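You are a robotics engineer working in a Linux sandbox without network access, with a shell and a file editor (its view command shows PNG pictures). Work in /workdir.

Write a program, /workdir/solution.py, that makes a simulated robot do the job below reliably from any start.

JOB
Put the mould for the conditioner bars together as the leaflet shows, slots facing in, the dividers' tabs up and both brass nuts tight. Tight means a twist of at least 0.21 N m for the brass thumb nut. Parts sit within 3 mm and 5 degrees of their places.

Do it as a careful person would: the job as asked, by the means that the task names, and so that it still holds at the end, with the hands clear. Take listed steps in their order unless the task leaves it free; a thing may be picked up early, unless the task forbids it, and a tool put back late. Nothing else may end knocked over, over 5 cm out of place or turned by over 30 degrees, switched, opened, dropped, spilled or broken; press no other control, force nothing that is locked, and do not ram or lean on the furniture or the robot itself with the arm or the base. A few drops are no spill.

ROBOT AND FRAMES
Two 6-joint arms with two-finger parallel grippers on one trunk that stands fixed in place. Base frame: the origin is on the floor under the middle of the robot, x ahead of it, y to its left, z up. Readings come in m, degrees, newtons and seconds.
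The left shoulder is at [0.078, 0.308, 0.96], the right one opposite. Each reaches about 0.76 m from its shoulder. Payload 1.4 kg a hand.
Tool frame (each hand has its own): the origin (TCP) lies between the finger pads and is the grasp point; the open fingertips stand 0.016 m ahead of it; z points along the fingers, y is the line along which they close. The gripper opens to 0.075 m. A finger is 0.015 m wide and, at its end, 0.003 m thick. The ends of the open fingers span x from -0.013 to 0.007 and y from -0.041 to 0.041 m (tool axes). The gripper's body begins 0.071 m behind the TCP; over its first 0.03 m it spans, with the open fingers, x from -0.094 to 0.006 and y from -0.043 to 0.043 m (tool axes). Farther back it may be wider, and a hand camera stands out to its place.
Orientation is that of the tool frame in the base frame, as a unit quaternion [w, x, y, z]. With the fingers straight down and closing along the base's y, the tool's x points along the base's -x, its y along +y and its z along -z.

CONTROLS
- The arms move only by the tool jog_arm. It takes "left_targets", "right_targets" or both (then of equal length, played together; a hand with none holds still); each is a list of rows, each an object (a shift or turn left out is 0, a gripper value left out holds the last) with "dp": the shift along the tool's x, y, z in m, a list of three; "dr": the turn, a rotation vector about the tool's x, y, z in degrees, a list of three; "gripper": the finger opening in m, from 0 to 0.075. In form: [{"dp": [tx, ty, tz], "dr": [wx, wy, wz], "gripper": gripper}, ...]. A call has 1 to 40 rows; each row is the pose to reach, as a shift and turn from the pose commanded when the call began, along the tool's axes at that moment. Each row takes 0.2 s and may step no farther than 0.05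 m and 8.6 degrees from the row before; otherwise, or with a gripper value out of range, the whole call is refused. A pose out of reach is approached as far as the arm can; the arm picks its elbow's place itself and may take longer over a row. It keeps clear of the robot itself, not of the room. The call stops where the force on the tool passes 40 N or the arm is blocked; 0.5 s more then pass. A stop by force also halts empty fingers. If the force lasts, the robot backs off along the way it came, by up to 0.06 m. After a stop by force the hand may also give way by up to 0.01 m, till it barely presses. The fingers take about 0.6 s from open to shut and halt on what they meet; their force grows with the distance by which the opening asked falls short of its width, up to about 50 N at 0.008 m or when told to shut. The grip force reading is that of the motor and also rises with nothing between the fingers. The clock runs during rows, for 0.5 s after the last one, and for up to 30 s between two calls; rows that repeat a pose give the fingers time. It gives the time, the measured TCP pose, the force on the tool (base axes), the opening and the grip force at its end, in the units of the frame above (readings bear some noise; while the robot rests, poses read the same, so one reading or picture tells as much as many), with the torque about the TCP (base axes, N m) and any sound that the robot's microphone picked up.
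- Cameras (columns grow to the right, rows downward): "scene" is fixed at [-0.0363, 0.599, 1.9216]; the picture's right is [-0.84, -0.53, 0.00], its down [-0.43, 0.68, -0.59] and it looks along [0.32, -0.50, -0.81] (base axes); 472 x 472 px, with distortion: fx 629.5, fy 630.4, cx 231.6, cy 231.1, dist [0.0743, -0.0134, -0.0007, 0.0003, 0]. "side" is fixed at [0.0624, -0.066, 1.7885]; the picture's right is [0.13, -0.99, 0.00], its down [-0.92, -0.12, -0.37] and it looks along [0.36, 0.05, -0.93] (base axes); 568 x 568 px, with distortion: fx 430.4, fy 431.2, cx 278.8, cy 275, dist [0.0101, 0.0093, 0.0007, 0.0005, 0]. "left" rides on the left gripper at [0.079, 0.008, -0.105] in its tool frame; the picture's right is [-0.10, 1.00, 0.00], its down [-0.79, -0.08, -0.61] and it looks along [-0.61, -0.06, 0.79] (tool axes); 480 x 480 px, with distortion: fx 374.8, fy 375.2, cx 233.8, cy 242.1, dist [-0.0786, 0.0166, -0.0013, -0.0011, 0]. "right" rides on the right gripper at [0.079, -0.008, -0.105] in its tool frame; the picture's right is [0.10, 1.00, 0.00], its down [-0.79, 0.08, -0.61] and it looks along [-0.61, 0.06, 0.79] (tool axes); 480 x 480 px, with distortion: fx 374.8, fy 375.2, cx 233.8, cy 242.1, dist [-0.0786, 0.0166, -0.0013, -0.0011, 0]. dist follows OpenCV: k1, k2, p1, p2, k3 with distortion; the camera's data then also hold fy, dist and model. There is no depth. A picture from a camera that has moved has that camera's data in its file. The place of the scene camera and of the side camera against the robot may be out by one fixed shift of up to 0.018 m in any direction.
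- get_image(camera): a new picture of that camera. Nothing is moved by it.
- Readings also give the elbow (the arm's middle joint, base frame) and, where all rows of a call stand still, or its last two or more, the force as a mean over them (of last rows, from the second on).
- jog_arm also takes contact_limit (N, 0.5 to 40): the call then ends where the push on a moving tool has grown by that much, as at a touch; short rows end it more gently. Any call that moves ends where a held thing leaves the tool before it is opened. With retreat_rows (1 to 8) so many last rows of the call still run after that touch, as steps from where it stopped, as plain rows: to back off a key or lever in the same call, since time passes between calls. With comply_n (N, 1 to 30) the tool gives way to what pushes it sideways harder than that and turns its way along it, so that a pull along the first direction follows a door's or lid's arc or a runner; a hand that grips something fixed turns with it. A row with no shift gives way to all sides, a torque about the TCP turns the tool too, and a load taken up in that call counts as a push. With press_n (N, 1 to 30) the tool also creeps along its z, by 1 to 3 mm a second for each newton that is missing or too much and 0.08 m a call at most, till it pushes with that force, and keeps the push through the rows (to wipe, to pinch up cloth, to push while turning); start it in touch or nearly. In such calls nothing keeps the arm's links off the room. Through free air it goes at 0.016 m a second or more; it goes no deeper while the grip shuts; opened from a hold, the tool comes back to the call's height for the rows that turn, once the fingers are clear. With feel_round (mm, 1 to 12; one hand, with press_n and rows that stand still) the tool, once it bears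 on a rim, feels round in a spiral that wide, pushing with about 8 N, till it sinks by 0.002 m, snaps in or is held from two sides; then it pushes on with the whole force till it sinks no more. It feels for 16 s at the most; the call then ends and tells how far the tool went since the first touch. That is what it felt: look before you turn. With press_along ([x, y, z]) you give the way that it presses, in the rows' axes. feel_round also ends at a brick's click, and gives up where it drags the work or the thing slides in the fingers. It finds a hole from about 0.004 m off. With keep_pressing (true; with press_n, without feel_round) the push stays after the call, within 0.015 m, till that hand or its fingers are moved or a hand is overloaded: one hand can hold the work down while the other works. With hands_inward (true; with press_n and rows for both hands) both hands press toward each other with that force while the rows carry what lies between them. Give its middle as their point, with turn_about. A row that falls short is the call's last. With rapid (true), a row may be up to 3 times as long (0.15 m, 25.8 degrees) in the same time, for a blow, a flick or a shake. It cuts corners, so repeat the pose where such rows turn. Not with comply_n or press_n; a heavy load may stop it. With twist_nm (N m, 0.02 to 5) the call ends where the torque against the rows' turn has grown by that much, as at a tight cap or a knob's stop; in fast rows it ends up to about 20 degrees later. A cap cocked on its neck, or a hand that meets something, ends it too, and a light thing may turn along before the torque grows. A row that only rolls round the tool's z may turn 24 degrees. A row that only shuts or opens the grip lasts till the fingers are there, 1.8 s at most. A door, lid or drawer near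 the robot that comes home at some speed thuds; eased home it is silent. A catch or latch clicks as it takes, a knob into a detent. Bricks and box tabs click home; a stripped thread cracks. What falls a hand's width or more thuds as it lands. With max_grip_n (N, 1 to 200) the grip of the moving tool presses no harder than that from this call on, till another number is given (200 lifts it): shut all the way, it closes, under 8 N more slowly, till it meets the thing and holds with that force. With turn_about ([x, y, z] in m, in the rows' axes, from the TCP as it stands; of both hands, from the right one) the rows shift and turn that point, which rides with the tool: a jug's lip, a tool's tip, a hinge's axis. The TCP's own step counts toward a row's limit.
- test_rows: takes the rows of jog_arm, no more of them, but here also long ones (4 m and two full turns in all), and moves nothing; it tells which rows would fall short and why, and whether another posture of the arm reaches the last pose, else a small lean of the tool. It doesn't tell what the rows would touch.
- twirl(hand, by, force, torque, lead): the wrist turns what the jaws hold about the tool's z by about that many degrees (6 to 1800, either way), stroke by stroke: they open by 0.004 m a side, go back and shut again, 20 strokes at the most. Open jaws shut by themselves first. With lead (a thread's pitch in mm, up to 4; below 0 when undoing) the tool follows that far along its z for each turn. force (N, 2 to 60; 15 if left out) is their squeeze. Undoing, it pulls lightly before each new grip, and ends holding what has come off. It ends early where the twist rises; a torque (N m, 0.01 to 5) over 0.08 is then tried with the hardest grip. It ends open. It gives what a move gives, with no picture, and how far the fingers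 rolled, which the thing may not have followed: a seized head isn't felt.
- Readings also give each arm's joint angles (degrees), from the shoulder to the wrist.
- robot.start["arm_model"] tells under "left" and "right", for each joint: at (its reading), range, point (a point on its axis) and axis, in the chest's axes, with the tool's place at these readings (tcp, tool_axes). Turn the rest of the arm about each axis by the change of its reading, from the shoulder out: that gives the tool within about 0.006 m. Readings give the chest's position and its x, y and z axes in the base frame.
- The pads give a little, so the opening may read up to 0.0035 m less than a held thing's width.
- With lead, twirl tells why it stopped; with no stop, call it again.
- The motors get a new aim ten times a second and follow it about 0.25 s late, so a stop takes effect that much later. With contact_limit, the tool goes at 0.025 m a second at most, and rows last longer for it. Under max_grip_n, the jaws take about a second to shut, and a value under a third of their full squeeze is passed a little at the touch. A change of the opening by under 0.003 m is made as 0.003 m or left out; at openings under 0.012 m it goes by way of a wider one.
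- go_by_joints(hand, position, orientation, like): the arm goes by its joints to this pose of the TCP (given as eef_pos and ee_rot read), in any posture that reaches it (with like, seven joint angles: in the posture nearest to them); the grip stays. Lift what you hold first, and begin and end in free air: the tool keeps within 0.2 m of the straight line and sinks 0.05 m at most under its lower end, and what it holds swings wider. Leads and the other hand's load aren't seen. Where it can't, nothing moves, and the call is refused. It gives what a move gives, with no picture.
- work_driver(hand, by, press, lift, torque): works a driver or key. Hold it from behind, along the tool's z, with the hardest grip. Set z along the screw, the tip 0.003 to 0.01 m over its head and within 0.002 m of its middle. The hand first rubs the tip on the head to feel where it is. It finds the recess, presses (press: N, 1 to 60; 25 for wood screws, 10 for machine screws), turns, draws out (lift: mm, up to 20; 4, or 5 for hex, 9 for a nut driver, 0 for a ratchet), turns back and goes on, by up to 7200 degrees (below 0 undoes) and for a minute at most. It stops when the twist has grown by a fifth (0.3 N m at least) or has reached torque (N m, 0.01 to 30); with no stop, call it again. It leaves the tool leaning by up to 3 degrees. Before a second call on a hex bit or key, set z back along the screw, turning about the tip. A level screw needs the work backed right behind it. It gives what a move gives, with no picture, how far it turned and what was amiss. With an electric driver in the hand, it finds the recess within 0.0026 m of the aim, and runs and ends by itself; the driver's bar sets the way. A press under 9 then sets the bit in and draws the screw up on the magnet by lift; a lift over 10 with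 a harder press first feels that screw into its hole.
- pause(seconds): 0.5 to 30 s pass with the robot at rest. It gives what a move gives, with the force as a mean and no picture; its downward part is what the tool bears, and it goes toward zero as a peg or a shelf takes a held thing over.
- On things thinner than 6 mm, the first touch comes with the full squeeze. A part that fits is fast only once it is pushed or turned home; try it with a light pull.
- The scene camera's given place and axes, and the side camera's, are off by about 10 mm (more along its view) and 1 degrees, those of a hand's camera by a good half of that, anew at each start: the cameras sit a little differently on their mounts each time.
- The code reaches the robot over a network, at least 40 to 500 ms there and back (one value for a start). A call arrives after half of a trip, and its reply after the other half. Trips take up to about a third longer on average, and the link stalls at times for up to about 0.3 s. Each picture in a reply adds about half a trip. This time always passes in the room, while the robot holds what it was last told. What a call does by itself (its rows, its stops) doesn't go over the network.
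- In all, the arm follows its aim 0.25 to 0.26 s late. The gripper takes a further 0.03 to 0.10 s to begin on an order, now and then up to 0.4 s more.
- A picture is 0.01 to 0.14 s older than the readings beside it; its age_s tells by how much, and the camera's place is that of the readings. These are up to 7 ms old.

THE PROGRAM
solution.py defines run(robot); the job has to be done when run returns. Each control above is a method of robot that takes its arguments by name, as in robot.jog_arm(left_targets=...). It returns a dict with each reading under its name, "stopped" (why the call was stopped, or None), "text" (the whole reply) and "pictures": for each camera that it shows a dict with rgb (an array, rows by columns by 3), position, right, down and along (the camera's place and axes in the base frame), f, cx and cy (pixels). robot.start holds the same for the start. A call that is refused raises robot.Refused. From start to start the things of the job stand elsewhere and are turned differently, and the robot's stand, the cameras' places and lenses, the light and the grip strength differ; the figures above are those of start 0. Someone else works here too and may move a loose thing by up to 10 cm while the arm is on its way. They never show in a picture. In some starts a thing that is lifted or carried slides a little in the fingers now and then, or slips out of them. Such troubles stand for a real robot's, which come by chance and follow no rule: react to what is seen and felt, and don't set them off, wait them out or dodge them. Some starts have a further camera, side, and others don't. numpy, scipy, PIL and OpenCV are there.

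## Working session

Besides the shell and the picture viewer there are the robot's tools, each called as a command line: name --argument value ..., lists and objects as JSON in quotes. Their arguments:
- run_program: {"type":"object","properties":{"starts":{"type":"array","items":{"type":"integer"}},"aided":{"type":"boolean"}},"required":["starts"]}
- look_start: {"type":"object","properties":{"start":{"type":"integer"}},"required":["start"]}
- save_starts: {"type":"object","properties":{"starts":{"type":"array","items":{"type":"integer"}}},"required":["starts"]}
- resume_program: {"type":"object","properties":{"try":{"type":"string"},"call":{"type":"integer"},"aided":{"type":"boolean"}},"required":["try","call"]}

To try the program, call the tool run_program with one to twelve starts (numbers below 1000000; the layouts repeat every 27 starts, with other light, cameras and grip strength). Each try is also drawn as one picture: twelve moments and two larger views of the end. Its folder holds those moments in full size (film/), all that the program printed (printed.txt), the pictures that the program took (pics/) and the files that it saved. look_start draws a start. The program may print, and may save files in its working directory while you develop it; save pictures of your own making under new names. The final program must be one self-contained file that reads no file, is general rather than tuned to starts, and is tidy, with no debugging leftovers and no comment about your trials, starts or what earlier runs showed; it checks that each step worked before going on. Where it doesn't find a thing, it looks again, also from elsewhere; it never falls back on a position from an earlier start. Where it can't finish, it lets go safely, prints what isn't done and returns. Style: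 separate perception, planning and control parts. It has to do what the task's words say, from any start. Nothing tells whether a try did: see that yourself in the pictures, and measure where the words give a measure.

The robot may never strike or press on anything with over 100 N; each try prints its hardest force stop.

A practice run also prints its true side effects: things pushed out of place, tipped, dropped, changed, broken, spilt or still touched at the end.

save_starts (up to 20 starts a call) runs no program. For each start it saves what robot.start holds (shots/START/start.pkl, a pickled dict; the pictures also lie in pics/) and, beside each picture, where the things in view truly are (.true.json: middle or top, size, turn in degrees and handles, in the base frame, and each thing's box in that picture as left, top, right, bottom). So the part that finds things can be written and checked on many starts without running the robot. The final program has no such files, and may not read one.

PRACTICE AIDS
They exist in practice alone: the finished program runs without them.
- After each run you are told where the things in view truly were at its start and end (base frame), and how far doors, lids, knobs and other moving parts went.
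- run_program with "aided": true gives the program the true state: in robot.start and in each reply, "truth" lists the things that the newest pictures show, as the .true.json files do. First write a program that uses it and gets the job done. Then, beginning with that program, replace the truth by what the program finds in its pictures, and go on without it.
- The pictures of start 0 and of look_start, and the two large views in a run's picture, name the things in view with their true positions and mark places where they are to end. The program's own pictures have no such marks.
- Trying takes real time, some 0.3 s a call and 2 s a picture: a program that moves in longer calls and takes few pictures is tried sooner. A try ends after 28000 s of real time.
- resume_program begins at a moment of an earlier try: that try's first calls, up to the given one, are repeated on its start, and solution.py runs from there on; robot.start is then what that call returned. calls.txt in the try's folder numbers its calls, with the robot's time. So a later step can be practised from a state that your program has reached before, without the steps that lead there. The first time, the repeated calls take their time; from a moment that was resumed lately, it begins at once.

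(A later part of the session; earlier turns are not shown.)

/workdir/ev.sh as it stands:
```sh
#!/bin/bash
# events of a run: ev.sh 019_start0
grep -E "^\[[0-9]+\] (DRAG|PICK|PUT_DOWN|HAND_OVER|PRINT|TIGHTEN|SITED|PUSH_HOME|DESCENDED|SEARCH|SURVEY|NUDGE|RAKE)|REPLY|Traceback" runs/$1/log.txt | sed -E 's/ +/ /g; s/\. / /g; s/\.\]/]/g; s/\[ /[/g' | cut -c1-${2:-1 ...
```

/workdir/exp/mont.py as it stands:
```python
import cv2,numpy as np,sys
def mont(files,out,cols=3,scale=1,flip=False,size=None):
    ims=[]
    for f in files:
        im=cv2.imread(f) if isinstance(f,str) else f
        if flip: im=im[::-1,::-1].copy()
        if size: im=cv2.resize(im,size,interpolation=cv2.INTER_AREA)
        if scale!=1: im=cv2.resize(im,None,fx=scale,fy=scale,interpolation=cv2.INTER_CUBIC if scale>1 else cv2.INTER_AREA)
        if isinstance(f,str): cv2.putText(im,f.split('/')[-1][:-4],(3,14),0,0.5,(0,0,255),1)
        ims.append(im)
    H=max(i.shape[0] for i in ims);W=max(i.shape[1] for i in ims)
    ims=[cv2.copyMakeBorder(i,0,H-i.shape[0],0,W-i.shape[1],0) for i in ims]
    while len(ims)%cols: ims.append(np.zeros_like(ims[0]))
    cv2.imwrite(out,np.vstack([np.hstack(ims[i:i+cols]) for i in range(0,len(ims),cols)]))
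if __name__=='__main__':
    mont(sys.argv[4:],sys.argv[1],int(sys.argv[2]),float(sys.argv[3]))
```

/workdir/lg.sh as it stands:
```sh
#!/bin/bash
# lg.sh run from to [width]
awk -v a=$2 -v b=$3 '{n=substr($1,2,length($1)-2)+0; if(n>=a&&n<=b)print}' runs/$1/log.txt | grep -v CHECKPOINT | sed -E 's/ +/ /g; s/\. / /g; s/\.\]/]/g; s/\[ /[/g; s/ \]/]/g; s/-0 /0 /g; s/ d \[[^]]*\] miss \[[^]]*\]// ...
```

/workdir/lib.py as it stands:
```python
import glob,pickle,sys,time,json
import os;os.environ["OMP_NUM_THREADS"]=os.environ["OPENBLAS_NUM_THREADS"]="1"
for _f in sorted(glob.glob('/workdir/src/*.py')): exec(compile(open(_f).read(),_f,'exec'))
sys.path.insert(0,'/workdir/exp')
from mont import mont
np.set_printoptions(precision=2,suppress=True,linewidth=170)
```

```bash
cd /workdir && for s in 1 9 15 21; do echo "=== $s"; ./ev.sh 019_start$s 130 | sed 's/PRINT Trying again://'; done
```

```text
=== 1
[0] SURVEY t=0 
[101] DRAG t=229 right c[0 0 48] tilt 20 lean 0 open 32 at [551 -64 740] stud 1 by [-50 -87] from [463 -118 32]
[112] DRAGGED [410 -168 9]
[118] DRAG t=280 right c[0 0 48] tilt 0 lean 0 open 32 at [329 -238 740] stud -1 by [-85 31] from [422 -192 26]
[126]  the right arm was stopped.
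[134] SITED [350 -179 12]
[134] PICK t=334 side left c[12 0 42] tilt 30 lean 0 open 38 at [539 146 750]
[143] PUSH_HOME t=373 side left c[12 0 42] tilt 29 lean 0 open 30 at [342 -143 760] seat [-0 37]
[153] DESCENDED False [-1.5 0.1 5.9] [0.1 0.2 -0.1]
[178] DESCENDED True [-0.2 -0.2 2.7] [-0.2 -0.1 -0.1]
[181] PICK t=444 side right c[-12 0 42] tilt 47 lean 38 open 56 at [470 224 749]
[193] PUSH_HOME t=481 side right c[-12 0 42] tilt 30 lean 0 open 30 at [359 -215 760] seat [-0 -37]
[205] DESCENDED True [-0.8 -1.2 1 ] [-0.2 0.3 -0.1]
[208] PICK t=511 end wall right c[0 0 38] tilt 10 lean 0 open 34 at [526 -388 748]
[215] PUSH_HOME t=530 end wall right c[0 0 38] tilt 10 lean 0 open 15 at [426 -163 768] seat [76 0]
[217]  the base isn't where it was.
[225] PUSH_HOME t=565 end wall right c[0 0 38] tilt 11 lean 0 open 15 at [277 -196 769] seat [-76 0]
[230]  the base isn't where it was.
[238] PUSH_HOME t=609 end wall right c[0 0 38] tilt 10 lean 0 open 15 at [277 -196 769] seat [-76 0]
[241]  the base isn't where it was.
[249] PUT_DOWN t=652 right c[0 0 38] tilt 10 lean 0 open 34 at [320 -68 740]
[257] PICK t=692 end wall right c[0 0 38] tilt 10 lean 0 open 34 at [322 -66 741]
[266] PUSH_HOME t=713 end wall right c[0 0 38] tilt 10 lean 0 open 20 at [277 -196 769] seat [-76 0]
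[268]  the base isn't where it was.
[274]  the left arm was stopped.
[282] PUSH_HOME t=760 end wall right c[0 0 38] tilt 10 lean 0 open 20 at [277 -196 769] seat [-75 0]
[285]  the base isn't where it was.
[293] PUSH_HOME t=834 end wall right c[0 0 38] tilt 10 lean 0 open 20 at [277 -196 769] seat [-75 0]
[296]  the base isn't where it was.
[302]  the left arm was stopped.
[309] PUT_DOWN t=886 right c[0 0 38] tilt 10 lean 0 open 34 at [320 -73 740]
[317] PICK t=928 end wall right c[0 0 38] tilt 10 lean 0 open 34 at [320 -74 741]
[325] PUSH_HOME t=946 end wall right c[0 0 38] tilt 10 lean 0 open 15 at [277 -196 769] seat [-75 -0]
[327]  the base isn't where it was.
[335] PUSH_HOME t=979 end wall right c[0 0 38] tilt 10 lean 0 open 15 at [277 -196 769] seat [-75 0]
[338]  the base isn't where it was.
[346] PUSH_HOME t=1021 end wall right c[0 0 38] tilt 10 lean 0 open 15 at [277 -196 769] seat [-75 0]
[349]  the base isn't where it was.
[357] PUT_DOWN t=1066 right c[0 0 38] tilt 10 lean 0 open 34 at [340 -65 740]
[365] PICK t=1110 end wall right c[0 0 38] tilt 10 lean 0 open 34 at [339 -66 741]
[371] PUSH_HOME t=1125 end wall right c[0 0 38] tilt 10 lean 0 open 20 at [277 -196 769] seat [-75 0]
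[373]  the base isn't where it was.
[381] PUSH_HOME t=1160 end wall right c[0 0 38] tilt 10 lean 0 open 20 at [277 -196 769] seat [-75 0]
[384]  the base isn't where it was.
[390] PRINT Giving up: the left arm was stopped.
[390] PUT_DOWN t=1199 right c[0 0 38] tilt 10 lean 0 open 34 at [322 -55 740]
[399] PRINT Not done: 2 x end wall not in place, 5 x divider not in place, 2 x clamp bar not in place, 2 x nut not in place.
[399] PRINT calls 399 sim 1229 real 3533 robot 2034
=== 9
[0] SURVEY t=0 
[101] DRAG t=238 right c[0 0 48] tilt 10 lean 0 open 32 at [456 -200 740] stud 1 by [46 39] from [556 -223 167]
[110] DRAGGED [583 -199 139]
[116] DRAG t=281 right c[0 0 48] tilt 40 lean 0 open 32 at [676 -242 740] stud -1 by [-147 -24] from [591 -185 146]
[126] DRAGGED [521 -191 96]
[132] SITED [497 -203 113]
[132] PICK t=322 side left c[-36 0 42] tilt 40 lean 0 open 38 at [592 176 749]
[144] PUSH_HOME t=357 side left c[-36 0 42] tilt 38 lean 0 open 30 at [463 -217 760] seat [0 37]
[156] DESCENDED False [-1 -1.3 10.5] [-0.7 0.5 -0.2]
[186] DESCENDED False [2 -3.6 5.6] [-0.9 -0.4 -0.1]
[199] DESCENDED True [-2.2 0.3 0.2] [0 0.5 -0.1]
[202] PICK t=460 side left c[36 0 42] tilt 48 lean 30 open 53 at [666 135 748]
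[210] HAND_OVER t=506 left c[36 0 42] tilt 52 lean 0 open 38 at [366 48 856] -> right c[-36 0 42] tilt 31 lean 0 open 38 at [366 4
[221] PUT_DOWN t=556 right c[-36 0 42] tilt 40 lean 0 open 38 at [580 -380 740]
[228] PICK t=588 side right c[12 0 42] tilt 20 lean 0 open 38 at [579 -379 740]
[237] PUSH_HOME t=606 side right c[12 0 42] tilt 21 lean 0 open 30 at [531 -189 760] seat [0 -37]
[249] DESCENDED True [-0 0.2 0.5] [-0 0 0]
[252] PICK t=637 end wall right c[0 0 38] tilt 40 lean 20 open 44 at [641 -510 748]
[263] PUSH_HOME t=664 end wall right c[0 0 38] tilt 34 lean 0 open 20 at [524 -274 768] seat [-76 -0]
[265]  the base isn't where it was.
[273] PUSH_HOME t=693 end wall right c[0 0 38] tilt 35 lean 0 open 20 at [466 -134 768] seat [76 0]
[276]  the base isn't where it was.
[284] PUSH_HOME t=760 end wall right c[0 0 38] tilt 35 lean 0 open 20 at [466 -134 768] seat [76 0]
[287]  the base isn't where it was.
[295] PUT_DOWN t=798 right c[0 0 38] tilt 35 lean 0 open 34 at [458 -388 740]
[303] PICK t=833 end wall right c[0 0 38] tilt 10 lean 0 open 34 at [458 -389 741]
[309] PUSH_HOME t=847 end wall right c[0 0 38] tilt 10 lean 0 open 20 at [466 -134 768] seat [75 0]
[311]  the base isn't where it was.
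[319] PUSH_HOME t=883 end wall right c[0 0 38] tilt 10 lean 0 open 15 at [466 -133 768] seat [75 0]
[324]  the base isn't where it was.
[332] PUSH_HOME t=924 end wall right c[0 0 38] tilt 10 lean 0 open 20 at [466 -134 768] seat [75 0]
[335]  the base isn't where it was.
[343] PUT_DOWN t=967 right c[0 0 38] tilt 10 lean 0 open 34 at [440 -365 740]
[351] PICK t=1001 end wall right c[0 0 38] tilt 15 lean 0 open 34 at [438 -364 740]
[357] PUSH_HOME t=1013 end wall right c[0 0 38] tilt 15 lean 0 open 20 at [466 -133 768] seat [75 0]
[359]  the base isn't where it was.
[367] PUSH_HOME t=1042 end wall right c[0 0 38] tilt 15 lean 0 open 20 at [466 -133 768] seat [75 -0]
[372]  the base isn't where it was.
[380] PUSH_HOME t=1088 end wall right c[0 0 38] tilt 15 lean 0 open 20 at [467 -134 768] seat [75 0]
[383]  the base isn't where it was.
[391] PUT_DOWN t=1124 right c[0 0 38] tilt 15 lean 0 open 34 at [428 -352 740]
[399] PICK t=1172 end wall right c[0 0 38] tilt 10 lean 0 open 34 at [424 -352 740]
[405] PUSH_HOME t=1185 end wall right c[0 0 38] tilt 10 lean 0 open 20 at [525 -273 768] seat [-75 0]
[413] DESCENDED True [-1.3 0 0.5] [-0 0.4 0.1]
[416] PICK t=1206 end wall right c[0 0 38] tilt 48 lean 38 open 52 at [634 -580 749]
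[425]  the end wall wasn't gripped squarely.
[426] SEARCH t=1232 end wall
[434]  the end wall can't be taken where it is.
[434] SEARCH t=1254 end wall
[442]  the end wall can't be taken where it is.
[442] SEARCH t=1290 end wall
[450]  the end wall can't be taken where it is.
[450] SEARCH t=1323 end wall
[458] PRINT Giving up: the end wall can't be taken where it is.
[459] PRINT Not done: 1 x end wall not in place, 5 x divider not in place, 2 x clamp bar not in place, 2 x nut not in place.
[459] PRINT calls 459 sim 1377 real 3821 robot 2283
=== 15
[0] SURVEY t=0 
[51] DRAG t=124 left c[0 0 48] tilt 40 lean 0 open 32 at [576 25 739] stud 1 by [-85 -31] from [578 -78 91]
[65] DRAGGED [541 -69 120]
[72] DRAG t=219 right c[0 0 48] tilt 20 lean 0 open 32 at [570 -167 740] stud -1 by [-80 -13] from [533 -71 111]
[83] DRAGGED [503 -83 82]
[89] DRAG t=268 left c[0 0 48] tilt 20 lean 0 open 32 at [487 21 740] stud 1 by [-2 11] from [494 -82 94]
[101] DRAGGED [493 -78 94]
[108] SITED [494 -81 94]
[108] PICK t=326 side left c[-12 0 42] tilt 42 lean 30 open 53 at [637 209 749]
[119] PUSH_HOME t=360 side left c[-12 0 42] tilt 30 lean 0 open 30 at [457 -83 760] seat [0 37]
[131] DESCENDED False [-1.1 1.2 5.6] [-0 0.4 0 ]
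[142] DESCENDED True [-0.5 1.3 0.9] [0.3 0.4 0.1]
[145] PICK t=419 side left c[-12 0 42] tilt 50 lean 46 open 60 at [723 227 749]
[152] PUT_DOWN t=460 left c[-12 0 42] tilt 20 lean 0 open 38 at [562 225 748]
[159] PICK t=496 side left c[36 0 42] tilt 40 lean 0 open 38 at [562 225 748]
[166] PUSH_HOME t=514 side left c[36 0 42] tilt 40 lean 0 open 30 at [530 -79 760] seat [0 -37]
[176] DESCENDED True [-1.2 0.8 0.4] [-0.1 0.6 0.1]
[179] PICK t=543 end wall right c[0 0 38] tilt 37 lean 10 open 39 at [668 -328 747]
[191] PUSH_HOME t=578 end wall right c[0 0 38] tilt 33 lean 0 open 15 at [488 -7 768] seat [76 0]
[193]  the base isn't where it was.
[201] PUSH_HOME t=615 end wall right c[0 0 38] tilt 35 lean 0 open 20 at [498 -157 768] seat [-76 0]
[204]  the base isn't where it was.
[212] PUSH_HOME t=656 end wall right c[0 0 38] tilt 35 lean 0 open 20 at [498 -157 768] seat [-75 0]
[215]  the base isn't where it was.
[223] PUT_DOWN t=699 right c[0 0 38] tilt 35 lean 0 open 34 at [605 -313 748]
[231] PICK t=770 end wall right c[0 0 38] tilt 25 lean 0 open 34 at [607 -313 748]
[237] PUSH_HOME t=784 end wall right c[0 0 38] tilt 25 lean 0 open 20 at [498 -157 768] seat [-75 0]
[239]  the base isn't where it was.
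[247] PUSH_HOME t=818 end wall right c[0 0 38] tilt 25 lean 0 open 15 at [498 -157 768] seat [-75 0]
[250]  the base isn't where it was.
[258] PUSH_HOME t=859 end wall right c[0 0 38] tilt 25 lean 0 open 20 at [498 -157 768] seat [-75 -0]
[261]  the base isn't where it was.
[269] PUT_DOWN t=902 right c[0 0 38] tilt 25 lean 0 open 34 at [450 -448 748]
[277] PICK t=943 end wall right c[0 0 38] tilt 16 lean 0 open 34 at [447 -447 749]
[286] PUSH_HOME t=963 end wall right c[0 0 38] tilt 16 lean 0 open 20 at [498 -157 768] seat [-75 0]
[299] DESCENDED True [-1.9 -0.8 0 ] [-0.4 0.5 0 ]
[302] PICK t=1000 end wall right c[0 0 38] tilt 40 lean 20 open 44 at [668 -398 749]
[312] PUSH_HOME t=1025 end wall right c[0 0 38] tilt 34 lean 0 open 20 at [489 -5 768] seat [75 -0]
[314]  the base isn't where it was.
[322] PUSH_HOME t=1062 end wall right c[0 0 38] tilt 36 lean 0 open 15 at [489 -5 768] seat [75 0]
[325]  the base isn't where it was.
[333] PUSH_HOME t=1105 end wall right c[0 0 38] tilt 36 lean 0 open 20 at [489 -6 768] seat [75 0]
[336]  the base isn't where it was.
[344] PUT_DOWN t=1146 right c[0 0 38] tilt 36 lean 0 open 34 at [445 -433 748]
[352] PICK t=1199 end wall right c[0 0 38] tilt 31 lean 0 open 34 at [442 -435 748]
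[359] PUSH_HOME t=1215 end wall right c[0 0 38] tilt 30 lean 0 open 20 at [489 -6 768] seat [75 0]
[361]  the base isn't where it was.
[369] PUSH_HOME t=1249 end wall right c[0 0 38] tilt 30 lean 0 open 20 at [489 -6 768] seat [75 0]
[372]  the base isn't where it was.
[380] PUSH_HOME t=1289 end wall right c[0 0 38] tilt 30 lean 0 open 20 at [489 -6 768] seat [75 0]
[383]  the base isn't where it was.
[391] PUT_DOWN t=1333 right c[0 0 38] tilt 30 lean 0 open 34 at [452 -452 748]
[399] PICK t=1371 end wall right c[0 0 38] tilt 31 lean 0 open 34 at [449 -454 748]
[406] PUSH_HOME t=1387 end wall right c[0 0 38] tilt 30 lean 0 open 20 at [489 -6 768] seat [75 0]
[408]  the base isn't where it was.
[416] PUSH_HOME t=1421 end wall right c[0 0 38] tilt 31 lean 0 open 20 at [489 -6 768] seat [75 0]
[419] PRINT Giving up: the base isn't where it was.
[419] PUT_DOWN t=1435 right c[0 0 38] tilt 31 lean 0 open 34 at [607 -338 748]
[426] PRINT Not done: 1 x end wall not in place, 5 x divider not in place, 2 x clamp bar not in place, 2 x nut not in place.
[426] PRINT calls 426 sim 1456 real 3928 robot 2383
=== 21
[0] SURVEY t=0 
[51] DRAG t=94 right c[0 0 48] tilt 20 lean 0 open 32 at [530 -72 739] stud 1 by [-100 0] from [512 -174 80]
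[62] DRAGGED [472 -154 112]
[68] SITED [461 -156 103]
[68] PICK t=161 side left c[-12 0 42] tilt 36 lean 20 open 48 at [606 184 749]
[79] PUSH_HOME t=194 side left c[-12 0 42] tilt 30 lean 0 open 30 at [425 -164 760] seat [0 36]
[87] DESCENDED False [1.1 -2.1 11 ] [-0.7 -0.3 -0 ]
[117] DESCENDED False [1.7 -4 9.5] [-1.2 -0.3 0 ]
[120]  a place is out of reach.
[121] PUT_DOWN t=272 left c[-12 0 42] tilt 26 lean 0 open 38 at [530 135 748]
[129] PICK t=302 side left c[-12 0 42] tilt 40 lean 0 open 38 at [527 137 748]
[138] PUSH_HOME t=318 side left c[-12 0 42] tilt 40 lean 0 open 30 at [426 -168 760] seat [0 36]
[146] DESCENDED False [0.2 -0.9 9.7] [-0.8 -0.2 -0.1]
[174] DESCENDED False [0.8 -3.3 6.8] [-1 -0.3 -0.1]
[203] DESCENDED False [1.9 -1.9 6.5] [-1 -0.3 -0.1]
[204]  the side won't go into its place.
[205] PUSH_HOME t=429 side left c[-12 0 42] tilt 38 lean 0 open 30 at [425 -169 760] seat [0 36]
[217] DESCENDED False [-0.4 -0.9 9.5] [-0.4 0.2 -0.1]
[243] DESCENDED False [1.8 -2.9 6.5] [-1.3 -0.3 -0 ]
[271] DESCENDED False [1.2 -5.6 7.5] [-1.3 -0.6 -0 ]
[272]  the side won't go into its place.
[273] PUSH_HOME t=539 side left c[-12 0 42] tilt 34 lean 0 open 30 at [425 -168 760] seat [0 36]
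[283] DESCENDED False [0.1 -1.7 10 ] [-0.5 -0.2 -0.1]
[317] DESCENDED False [0.7 -2.7 6.2] [-0.7 -0.1 0 ]
[346] DESCENDED False [-0 -1.5 6.3] [-0.4 -0 0 ]
[347]  the side won't go into its place.
[348] PUT_DOWN t=692 left c[-12 0 42] tilt 31 lean 0 open 38 at [508 32 748]
[355] PICK t=720 side right c[-12 0 42] tilt 30 lean 0 open 38 at [508 32 749]
[367] PUSH_HOME t=748 side right c[-12 0 42] tilt 29 lean 0 open 30 at [497 -152 760] seat [0 -36]
[378] DESCENDED True [1.6 -0.6 1.9] [0.1 -0.4 0.1]
[381] PICK t=775 side left c[-12 0 42] tilt 53 lean 46 open 60 at [670 130 748]
[389]  the side wasn't gripped squarely.
[389] SEARCH t=803 side
[397]  the side can't be taken where it is.
[397] SEARCH t=822 side
[405]  the side can't be taken where it is.
[405] SEARCH t=871 side
[413]  the side can't be taken where it is.
[413] SEARCH t=918 side
[421]  the side can't be taken where it is.
[421] SEARCH t=966 side
[429]  the side can't be taken where it is.
[429] SEARCH t=1012 side
[437]  the side can't be taken where it is.
[437] SEARCH t=1060 side
[445]  the side can't be taken where it is.
[445] SEARCH t=1105 side
[453]  the side can't be taken where it is.
[453] SEARCH t=1153 side
[461] PRINT Giving up: the side can't be taken where it is.
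[462] PRINT Not done: 1 x side not in place, 2 x end wall not in place, 5 x divider not in place, 2 x clamp bar not in place, 2 x 
[462] PRINT calls 462 sim 1232 real 3755 robot 1981
```

```bash
cd /workdir && grep -h "sight base False" runs/019_start*/log.txt | sed -E 's/ +/ /g' | cut -c1-100 | shuf -n 16 --random-source=lib.py --random-source=/bin/ls; echo; for s in 0 1 9 15 19 21; do grep -h "sight .* False" runs/019_start$s/log.txt | awk '{print $3,$4}' | sort | uniq -c | tr '\n' ';'; echo; done; python3 ck.py 019_start0 690 691 781 955 1091 1109
```

```text
     18 base False;      3 side False;
     11 base False;
      9 base False;
     14 base False;
     14 base False;
shuf: multiple random sources specified
Traceback (most recent call last):
  File "/workdir/ck.py", line 20, in <module>
    ns=list(map(int,sys.argv[2:]));ovs(sys.argv[1],ns,min(len(ns),2 if len(ns) in(2,4) else 3),{1:2,2:1.4,4:1.2}.get(len(ns),1))
                                   ~~~^^^^^^^^^^^^^^^^^^^^^^^^^^^^^^^^^^^^^^^^^^^^^^^^^^^^^^^^^^^^^^^^^^^^^^^^^^^^^^^^^^^^^^^^^^
  File "/workdir/ck.py", line 17, in ovs
    ims=[ov(run,n,scale,draw)[0] for n in ns];ims+=[0*ims[0]]*(-len(ims)%cols)
         ~~^^^^^^^^^^^^^^^^^^
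  File "/workdir/ck.py", line 8, in ov
    shot,placed=_U(open(f'/workdir/runs/{run}/ov/{n:03d}.pkl','rb')).load()
                   ~~~~^^^^^^^^^^^^^^^^^^^^^^^^^^^^^^^^^^^^^^^^^^^^
FileNotFoundError: [Errno 2] No such file or directory: '/workdir/runs/019_start0/ov/690.pkl'
```

```bash
cd /workdir && grep -h "sight base False" runs/019_start*/log.txt | sed -E 's/ +/ /g' | cut -c1-92 | awk 'NR%4==1'; grep "sight side False" runs/019_start0/log.txt | cut -c1-120;  python3 ck.py 019_start0 691 702 956 1092
```

```text
[691] sight base False n134 e0.87 col0.00 con0.00 s0.9 | n134 e0.86 col0.00 con0.00 s0.4 shi
[749] sight base False n180 e0.74 col0.33 con0.00 s0.7 | n181 e0.73 col0.00 con0.00 s0.5 shi
[956] sight base False n159 e0.77 col0.00 con0.00 s1.3 | n159 e0.77 col0.00 con0.00 s1.0 shi
[1129] sight base False None | None shift [0. 0. 0.] [0. 0. 0.] est-true [-0.6 -0.8 0.5] yaw
[1230] sight base False n 36 e0.87 col0.00 con0.00 s0.4 | n 36 e0.87 col0.00 con0.00 s0.3 sh
[241] sight base False n142 e0.71 col0.00 con0.00 s1.0 | n143 e0.73 col0.00 con0.00 s0.5 shi
[327] sight base False n133 e0.74 col0.00 con0.00 s1.6 | n132 e0.73 col0.00 con0.00 s0.6 shi
[384] sight base False n134 e0.74 col0.00 con0.00 s1.1 | n135 e0.75 col0.00 con0.00 s0.5 shi
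[239] sight base False n149 e0.85 col0.00 con0.00 s0.4 | n151 e0.85 col0.00 con0.00 s0.2 shi
[325] sight base False n125 e0.82 col0.00 con0.00 s2.4 | n125 e0.81 col0.00 con0.00 s2.4 shi
[383] sight base False n135 e0.81 col0.00 con0.00 s2.0 | n135 e0.80 col0.00 con0.00 s2.0 shi
[902] sight base False n120 e0.90 col0.00 con0.00 s1.1 | n119 e0.91 col0.00 con0.00 s0.7 shi
[980] sight base False n133 e0.87 col0.00 con0.00 s1.2 | n133 e0.88 col0.00 con0.00 s0.9 shi
[1049] sight base False n144 e0.83 col0.00 con0.00 s1.0 | n145 e0.85 col0.00 con0.00 s0.4 sh
[1110] sight base False n142 e0.83 col0.00 con0.00 s0.7 | n141 e0.84 col0.00 con0.00 s0.7 sh
[311] sight base False n142 e0.74 col0.27 con0.00 s0.9 | n143 e0.74 col0.00 con0.00 s0.3 shi
[372] sight base False n142 e0.77 col0.00 con0.00 s1.3 | n142 e0.76 col0.00 con0.00 s0.7 shi
[1067]   sight side False n 72 e0.85 col0.32 con0.12 s2.1 shift [0. 0. 0.] [0. 0. 0.] est-true [-0.5 -2.4  1.1] yaw 0.9 
[1069]   sight side False n 77 e0.85 col0.37 con0.13 s2.1 shift [0. 0. 0.] [0. 0. 0.] est-true [-0.7 -2.   1.1] yaw 0.9 
[1072]   sight side False n 74 e0.85 col0.31 con0.11 s2.0 shift [0. 0. 0.] [0. 0. 0.] est-true [-0.9 -1.9  1.1] yaw 0.9 
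```

View /workdir/v/a.png

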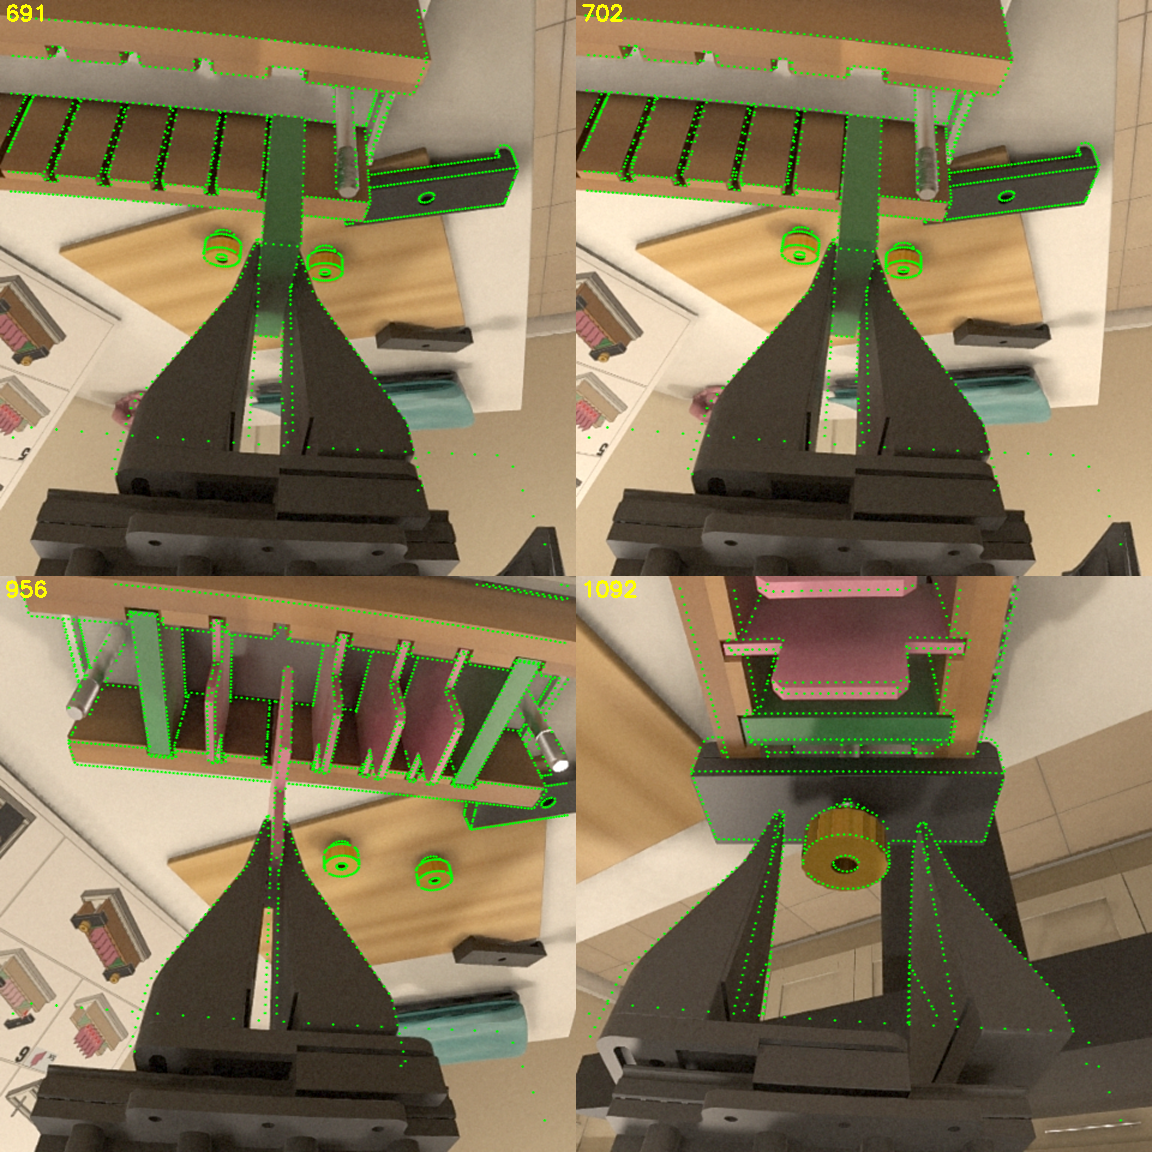

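```bash
cd /workdir && ./lg.sh 019_start21 381 389; ./lg.sh 019_start9 416 425; ./lg.sh 019_start15 145 152;  ./lg.sh 019_start0 231 245; ls runs/019_start21/ov | awk -F. '$1>378 && $1<400' | tr '\n' ' ';  ls runs/019_start9/ov | awk -F. '$1>414 && $1<432' | tr '\n' ' '
```

```text
[381] LOOK_ROUND t=775 [495 -151 788]
[381] sight base True n223 e0.86 col0.86 con0.24 s1.7 shift [0.5 1.6 -0.3] [0 -0.1 0.3] est-true [-1.9 0.9 0.6] yaw 0.2 tilt 0/0
[381] sight side True n155 e0.75 col0.43 con0.24 s1.2 shift [0.2 -1.1 1.1] [-0.1 0.1 -0.2] est-true [-1 0.5 0.7] yaw -0.0 tilt 0/0
[381] TAKE t=775 
[381] PICK t=775 side left c[-12 0 42] tilt 53 lean 46 open 60 at [670 130 748]
[382] follow r [0.3 0.4 -0.3] [-0.1 0 0] F [-0.9, 0.6, 0.6] w 0.0296
[383] follow l [-3.1 -4.3 -3] [0 0.3 -0.4] F [1.4, -0.7, 0.0] w 0.0598
[384] sight side True n239 e0.89 col0.98 con0.53 s1.8 shift [-2.6 -0.2 -0.8] [-0.3 0.3 0.1] est-true [0.2 2.3 0.6] yaw -0.0 tilt 0/0
[385] follow l [0.1 0 -0.5] [-0.2 0.1 -0.1] F [-1.7, 0.3, -0.6] w 0.0598
[385] settle [0.6 4.2 2.2] [-0.3 0 0.2] -> [-1.2 -0.6 1.8] [-0.3 0.2 -0.5] 0.4
[386] follow l [0.1 0.6 -0.9] [0.2 0.1 0.2] F [-3.0, 1.3, -1.1] w 0.0598
[386] settle [-0.1 -0.6 0.9] [-0.2 -0.1 -0.2] -> [-0.1 -0.6 0.9] [-0.2 -0.1 -0.2] 0.6
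[387] follow l [0.4 1.2 -3.3] [0.3 0.4 0.2] F [0.9, -0.9, 0.1] w 0.0398
[388] grip 0.0 -> 0.0008 0.1 moved [0 -0.2 -0] [0 0 -0]
[389] follow l [-0.2 0.6 -2.4] [0.1 0.2 0.1] F [0.4, 0.2, -0.3] w 0.0601
[389] TROUBLE in pick the side wasn't gripped squarely
[389] PRINT Trying again: the side wasn't gripped squarely.
[389] COME_CLEAR t=803 left
[389] COME_CLEAR t=803 right
[389] SEARCH t=803 side
[389] LOOK_ROUND t=803 [668 130 748]
[416] LOOK_ROUND t=1206 [527 -273 792]
[416] sight base True n234 e0.69 col0.93 con-0.03 s1.4 shift [-0.6 -0.5 -1.3] [-0.1 0.2 -0] est-true [1.3 -0.7 0.8] yaw -0.3 tilt 0/0
[416] sight end wall True n 67 e0.96 col0.98 con0.54 s1.8 shift [-1.4 -0.4 2.2] [0.6 -0.3 0.3] est-true [1.2 -1.4 1.9] yaw 0.5 tilt 0/0
[416] TAKE t=1206 
[416] PICK t=1206 end wall right c[0 0 38] tilt 48 lean 38 open 52 at [634 -580 749]
[417] follow r [-1.5 -1.2 -1.1] [0.2 0.1 -0.1] F [1.2, -1.2, 0.6] w 0.0523
[418] sight end wall True n136 e0.70 col0.98 con0.77 s1.4 shift [0.2 2.2 0.4] [0.3 0 0.2] est-true [3.3 -1.4 1.3] yaw 0.4 tilt 1/0
[419] follow r [1 0.3 0.3] [0 -0.3 -0] F [1.1, 0.6, -0.5] w 0.0523
[419] settle [1.5 2.6 1.4] [0.2 -0.1 0.2] -> [-1.5 0.3 0.5] [0.2 0.4 0] 0.4
[420] follow r [2 0.7 4.8] [-0.4 -0.6 0.2] F [-4.7, 1.8, 0.2] w 0.0523
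[421] follow r [1.3 -0.2 1.3] [-0.3 -0.4 -0.1] F [-1.7, 1.1, -0.7] w 0.0523
[422] follow r [0.1 0.7 0.2] [0 0.1 0] F [-2.2, 0.3, -0.2] w 0.0523
[422] settle [-2 -0.7 -4.8] [0.4 0.6 -0.2] -> [0.4 -1.3 -1.2] [-1.1 0.1 -0.6] 1.0
[423] follow r [-1.1 1 -2.7] [0.4 0.2 0.3] F [-2.4, -0.3, 0.8] w 0.0324
[424] grip 0.0 -> 0.0 43.6 moved [-0.3 -0.4 0.2] [0 0 -0]
[425] follow r [-2.4 0.5 -8] [0.5 0.8 0.2] F [3.7, -0.8, -1.2] w 0.0523
[425] TROUBLE in pick the end wall wasn't gripped squarely
[425] PRINT Trying again: the end wall wasn't gripped squarely.
[425] COME_CLEAR t=1230 left
[425] COME_CLEAR t=1230 right
[145] LOOK_ROUND t=419 [457 -84 788]
[145] sight base True n213 e0.85 col0.79 con0.34 s0.6 shift [0 0.3 0.2] [0 0 0] est-true [-1.4 0.2 0.7] yaw -0.4 tilt 0/0
[145] sight side True n166 e0.72 col0.98 con0.73 s0.9 shift [-0.3 0.9 0.9] [-0.2 0.1 0.2] est-true [-2.1 1.9 0.6] yaw -0.2 tilt 0/0
[145] TAKE t=419 
[145] PICK t=419 side left c[-12 0 42] tilt 50 lean 46 open 60 at [723 227 749]
[146] follow l [-1.1 -0.1 -2] [0 0.3 -0.1] F [1.1, -0.3, -0.9] w 0.0598
[147] sight side True n234 e0.91 col0.95 con0.52 s2.1 shift [-1.1 -2.4 0.6] [-0.5 -0.1 -0.5] est-true [-1.4 1.9 1.7] yaw 0.4 tilt 0/0
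[147] settle [-0.3 -1 2.4] [-0.3 -0.4 -0.6] -> [-0.3 -1 2.4] [-0.3 -0.4 -0.6] 0.8
[148] follow l [-0.5 -0.6 1.5] [0.1 0 -0.1] F [-2.2, 0.2, 0.5] w 0.0598
[148] settle [0.5 0.6 -1.5] [-0.1 0 0.1] -> [0.5 0.6 -1.5] [-0.1 0 0.1] 0.9
[149] follow l [-1.4 1.5 -7.8] [0.1 0.9 0.2] F [1.4, -1.3, -0.8] w 0.0382
[150] grip 0.0 -> 0.0138 20.9 moved [5.7 -0.4 6.2] [-0.2 -1.9 0.2]
[151] follow l [2 0.2 -0.2] [-0.2 -0.6 0.1] F [-1.1, 0.2, -1.7] w 0.0138
[152] sight side True n108 e0.89 col0.82 con0.53 s1.1 shift [-1.9 -2.3 1.7] [0.1 0.1 0.5] est-true [-1.3 0.6 1.4] yaw 0.5 tilt 48/47
[152] LEAVE t=460 
[152] PUT_DOWN t=460 left c[-12 0 42] tilt 20 lean 0 open 38 at [562 225 748]
[231] LOOK_ROUND t=531 [482 -115 788]
[231] sight base True n212 e0.85 col0.84 con0.38 s2.1 shift [-1.1 -2.3 0] [-0.1 0 -0.4] est-true [-1.6 -2.5 0.6] yaw 0.5 tilt 0/0
[231] sight side True n154 e0.87 col0.73 con0.64 s1.0 shift [-0.9 0.4 1.2] [-0.3 0.2 0.1] est-true [-2.9 -1.5 0.8] yaw 0.6 tilt 0/0
[231] TAKE t=531 
[231] PICK t=531 side right c[-12 0 42] tilt 53 lean 38 open 56 at [623 123 748]
[232] follow l [-0.3 1.3 2] [-0.1 -0.2 -0.2] F [-0.7, -0.6, -1.6] w 0.0296
[233] follow r [-4.7 2.3 -1.6] [-0.1 0.3 0.8] F [-1.0, -0.7, 0.7] w 0.0568
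[234] sight side True n238 e0.93 col0.89 con0.47 s3.0 shift [-1.5 -2.8 2.8] [0.2 0.1 -0.5] est-true [-0.9 -2.9 1.2] yaw 0.2 tilt 0/0
[235] follow r [-0.5 -1.8 -1.8] [-0.4 0.4 0] F [1.8, 1.2, -0.1] w 0.0568
[236] follow r [-0.8 -1.7 -1.7] [-0.3 0.4 -0.3] F [0.8, 0.4, 0.2] w 0.0568
[237] follow r [0.7 0.3 0.7] [0.2 -0.1 0.1] F [1.5, 0.6, -0.2] w 0.0568
[237] settle [3.2 -4.7 4.4] [0.4 0 -1.4] -> [-2.4 -2.1 1.5] [-0.9 0.1 -0.7] 0.7
[238] follow r [1.9 -1.8 4.8] [0.3 -0.4 -0.4] F [-2.6, -1.5, -0.2] w 0.0568
[239] follow r [2.7 0.3 3] [0.4 -0.7 -0.1] F [0.9, 1.8, -0.6] w 0.0568
[240] follow r [0.5 0.2 0.5] [0.2 -0.1 0] F [1.1, 0.4, -0.8] w 0.0568
[241] follow r [0.6 0 0.5] [0.1 -0.1 -0] F [2.6, 2.0, 0.3] w 0.0568
[241] settle [-1.9 1.8 -4.8] [-0.3 0.4 0.4] -> [1.1 1.7 -2.8] [-0.3 -0.6 -0.6] 1.8
[242] follow r [2.3 -2.4 -1.1] [0.1 0 -0.2] F [0.5, 1.5, -0.2] w 0.0356
[243] grip 0.0 -> 0.0138 25.0 moved [0 -0.2 -0] [-0.1 -0.1 -0]
[244] follow r [1.7 -0.2 0.3] [0.3 -0.4 -0.1] F [-1.1, -1.5, -1.3] w 0.0138
[245] sight side True n 78 e0.79 col0.93 con0.58 s2.7 shift [-4.6 4.2 5.5] [0.8 0.3 0.8] est-true [-3 -0.5 3.4] yaw -0.5 tilt 38/38
[245] LEAVE t=567 
[245] PUSH_HOME t=567 side right c[-12 0 42] tilt 39 lean 0 open 30 at [444 -180 760] seat [0 -36]
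381.pkl 384.pkl 391.pkl 393.pkl 395.pkl 397.pkl 399.pkl 416.pkl 418.pkl 428.pkl 430.pkl 
```

```bash
cd /workdir; wc -l src/*.py exp/*.py; ls runs | tail -30; free -m; nproc
```

```text
   115 src/a_geometry.py
   276 src/b_shapes.py
   400 src/c_picture.py
   313 src/d_estimate.py
   296 src/e_detect.py
   179 src/f_paths.py
    43 src/f_seats.py
   305 src/g_grasps.py
   147 src/g_site.py
   255 src/h_arm.py
   192 src/i_cell.py
   396 src/j_skills.py
   168 src/k_job.py
    35 exp/base0.py
    26 exp/e1.py
    27 exp/e2.py
    15 exp/e3.py
    35 exp/fitarm.py
    91 exp/fitfinger.py
     1 exp/full.py
   138 exp/harness.py
    33 exp/kin0.py
    20 exp/kin1.py
    16 exp/mont.py
    60 exp/sfm.py
    35 exp/tomo.py
    16 exp/tomo2.py
    17 exp/x1.py
    53 exp/x2.py
    12 exp/x3.py
    60 exp/x4.py
    65 exp/x5.py
     9 exp/x_log.py
  3849 total
008_start8
009_start20
009_start5
010_start0
010_start1
010_start2
010_start20
010_start5
010_start9
011_start5
012_start2
012_start5
013_start5
014_start20
015_start20
016_start20
017_start20
018_start20
019_start0
019_start1
019_start11
019_start15
019_start16
019_start19
019_start2
019_start21
019_start4
019_start6
019_start7
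019_start9
               total        used        free      shared  buff/cache   available
Mem:            3984         352        3326          13         534        3632
Swap:              0           0           0
2
```

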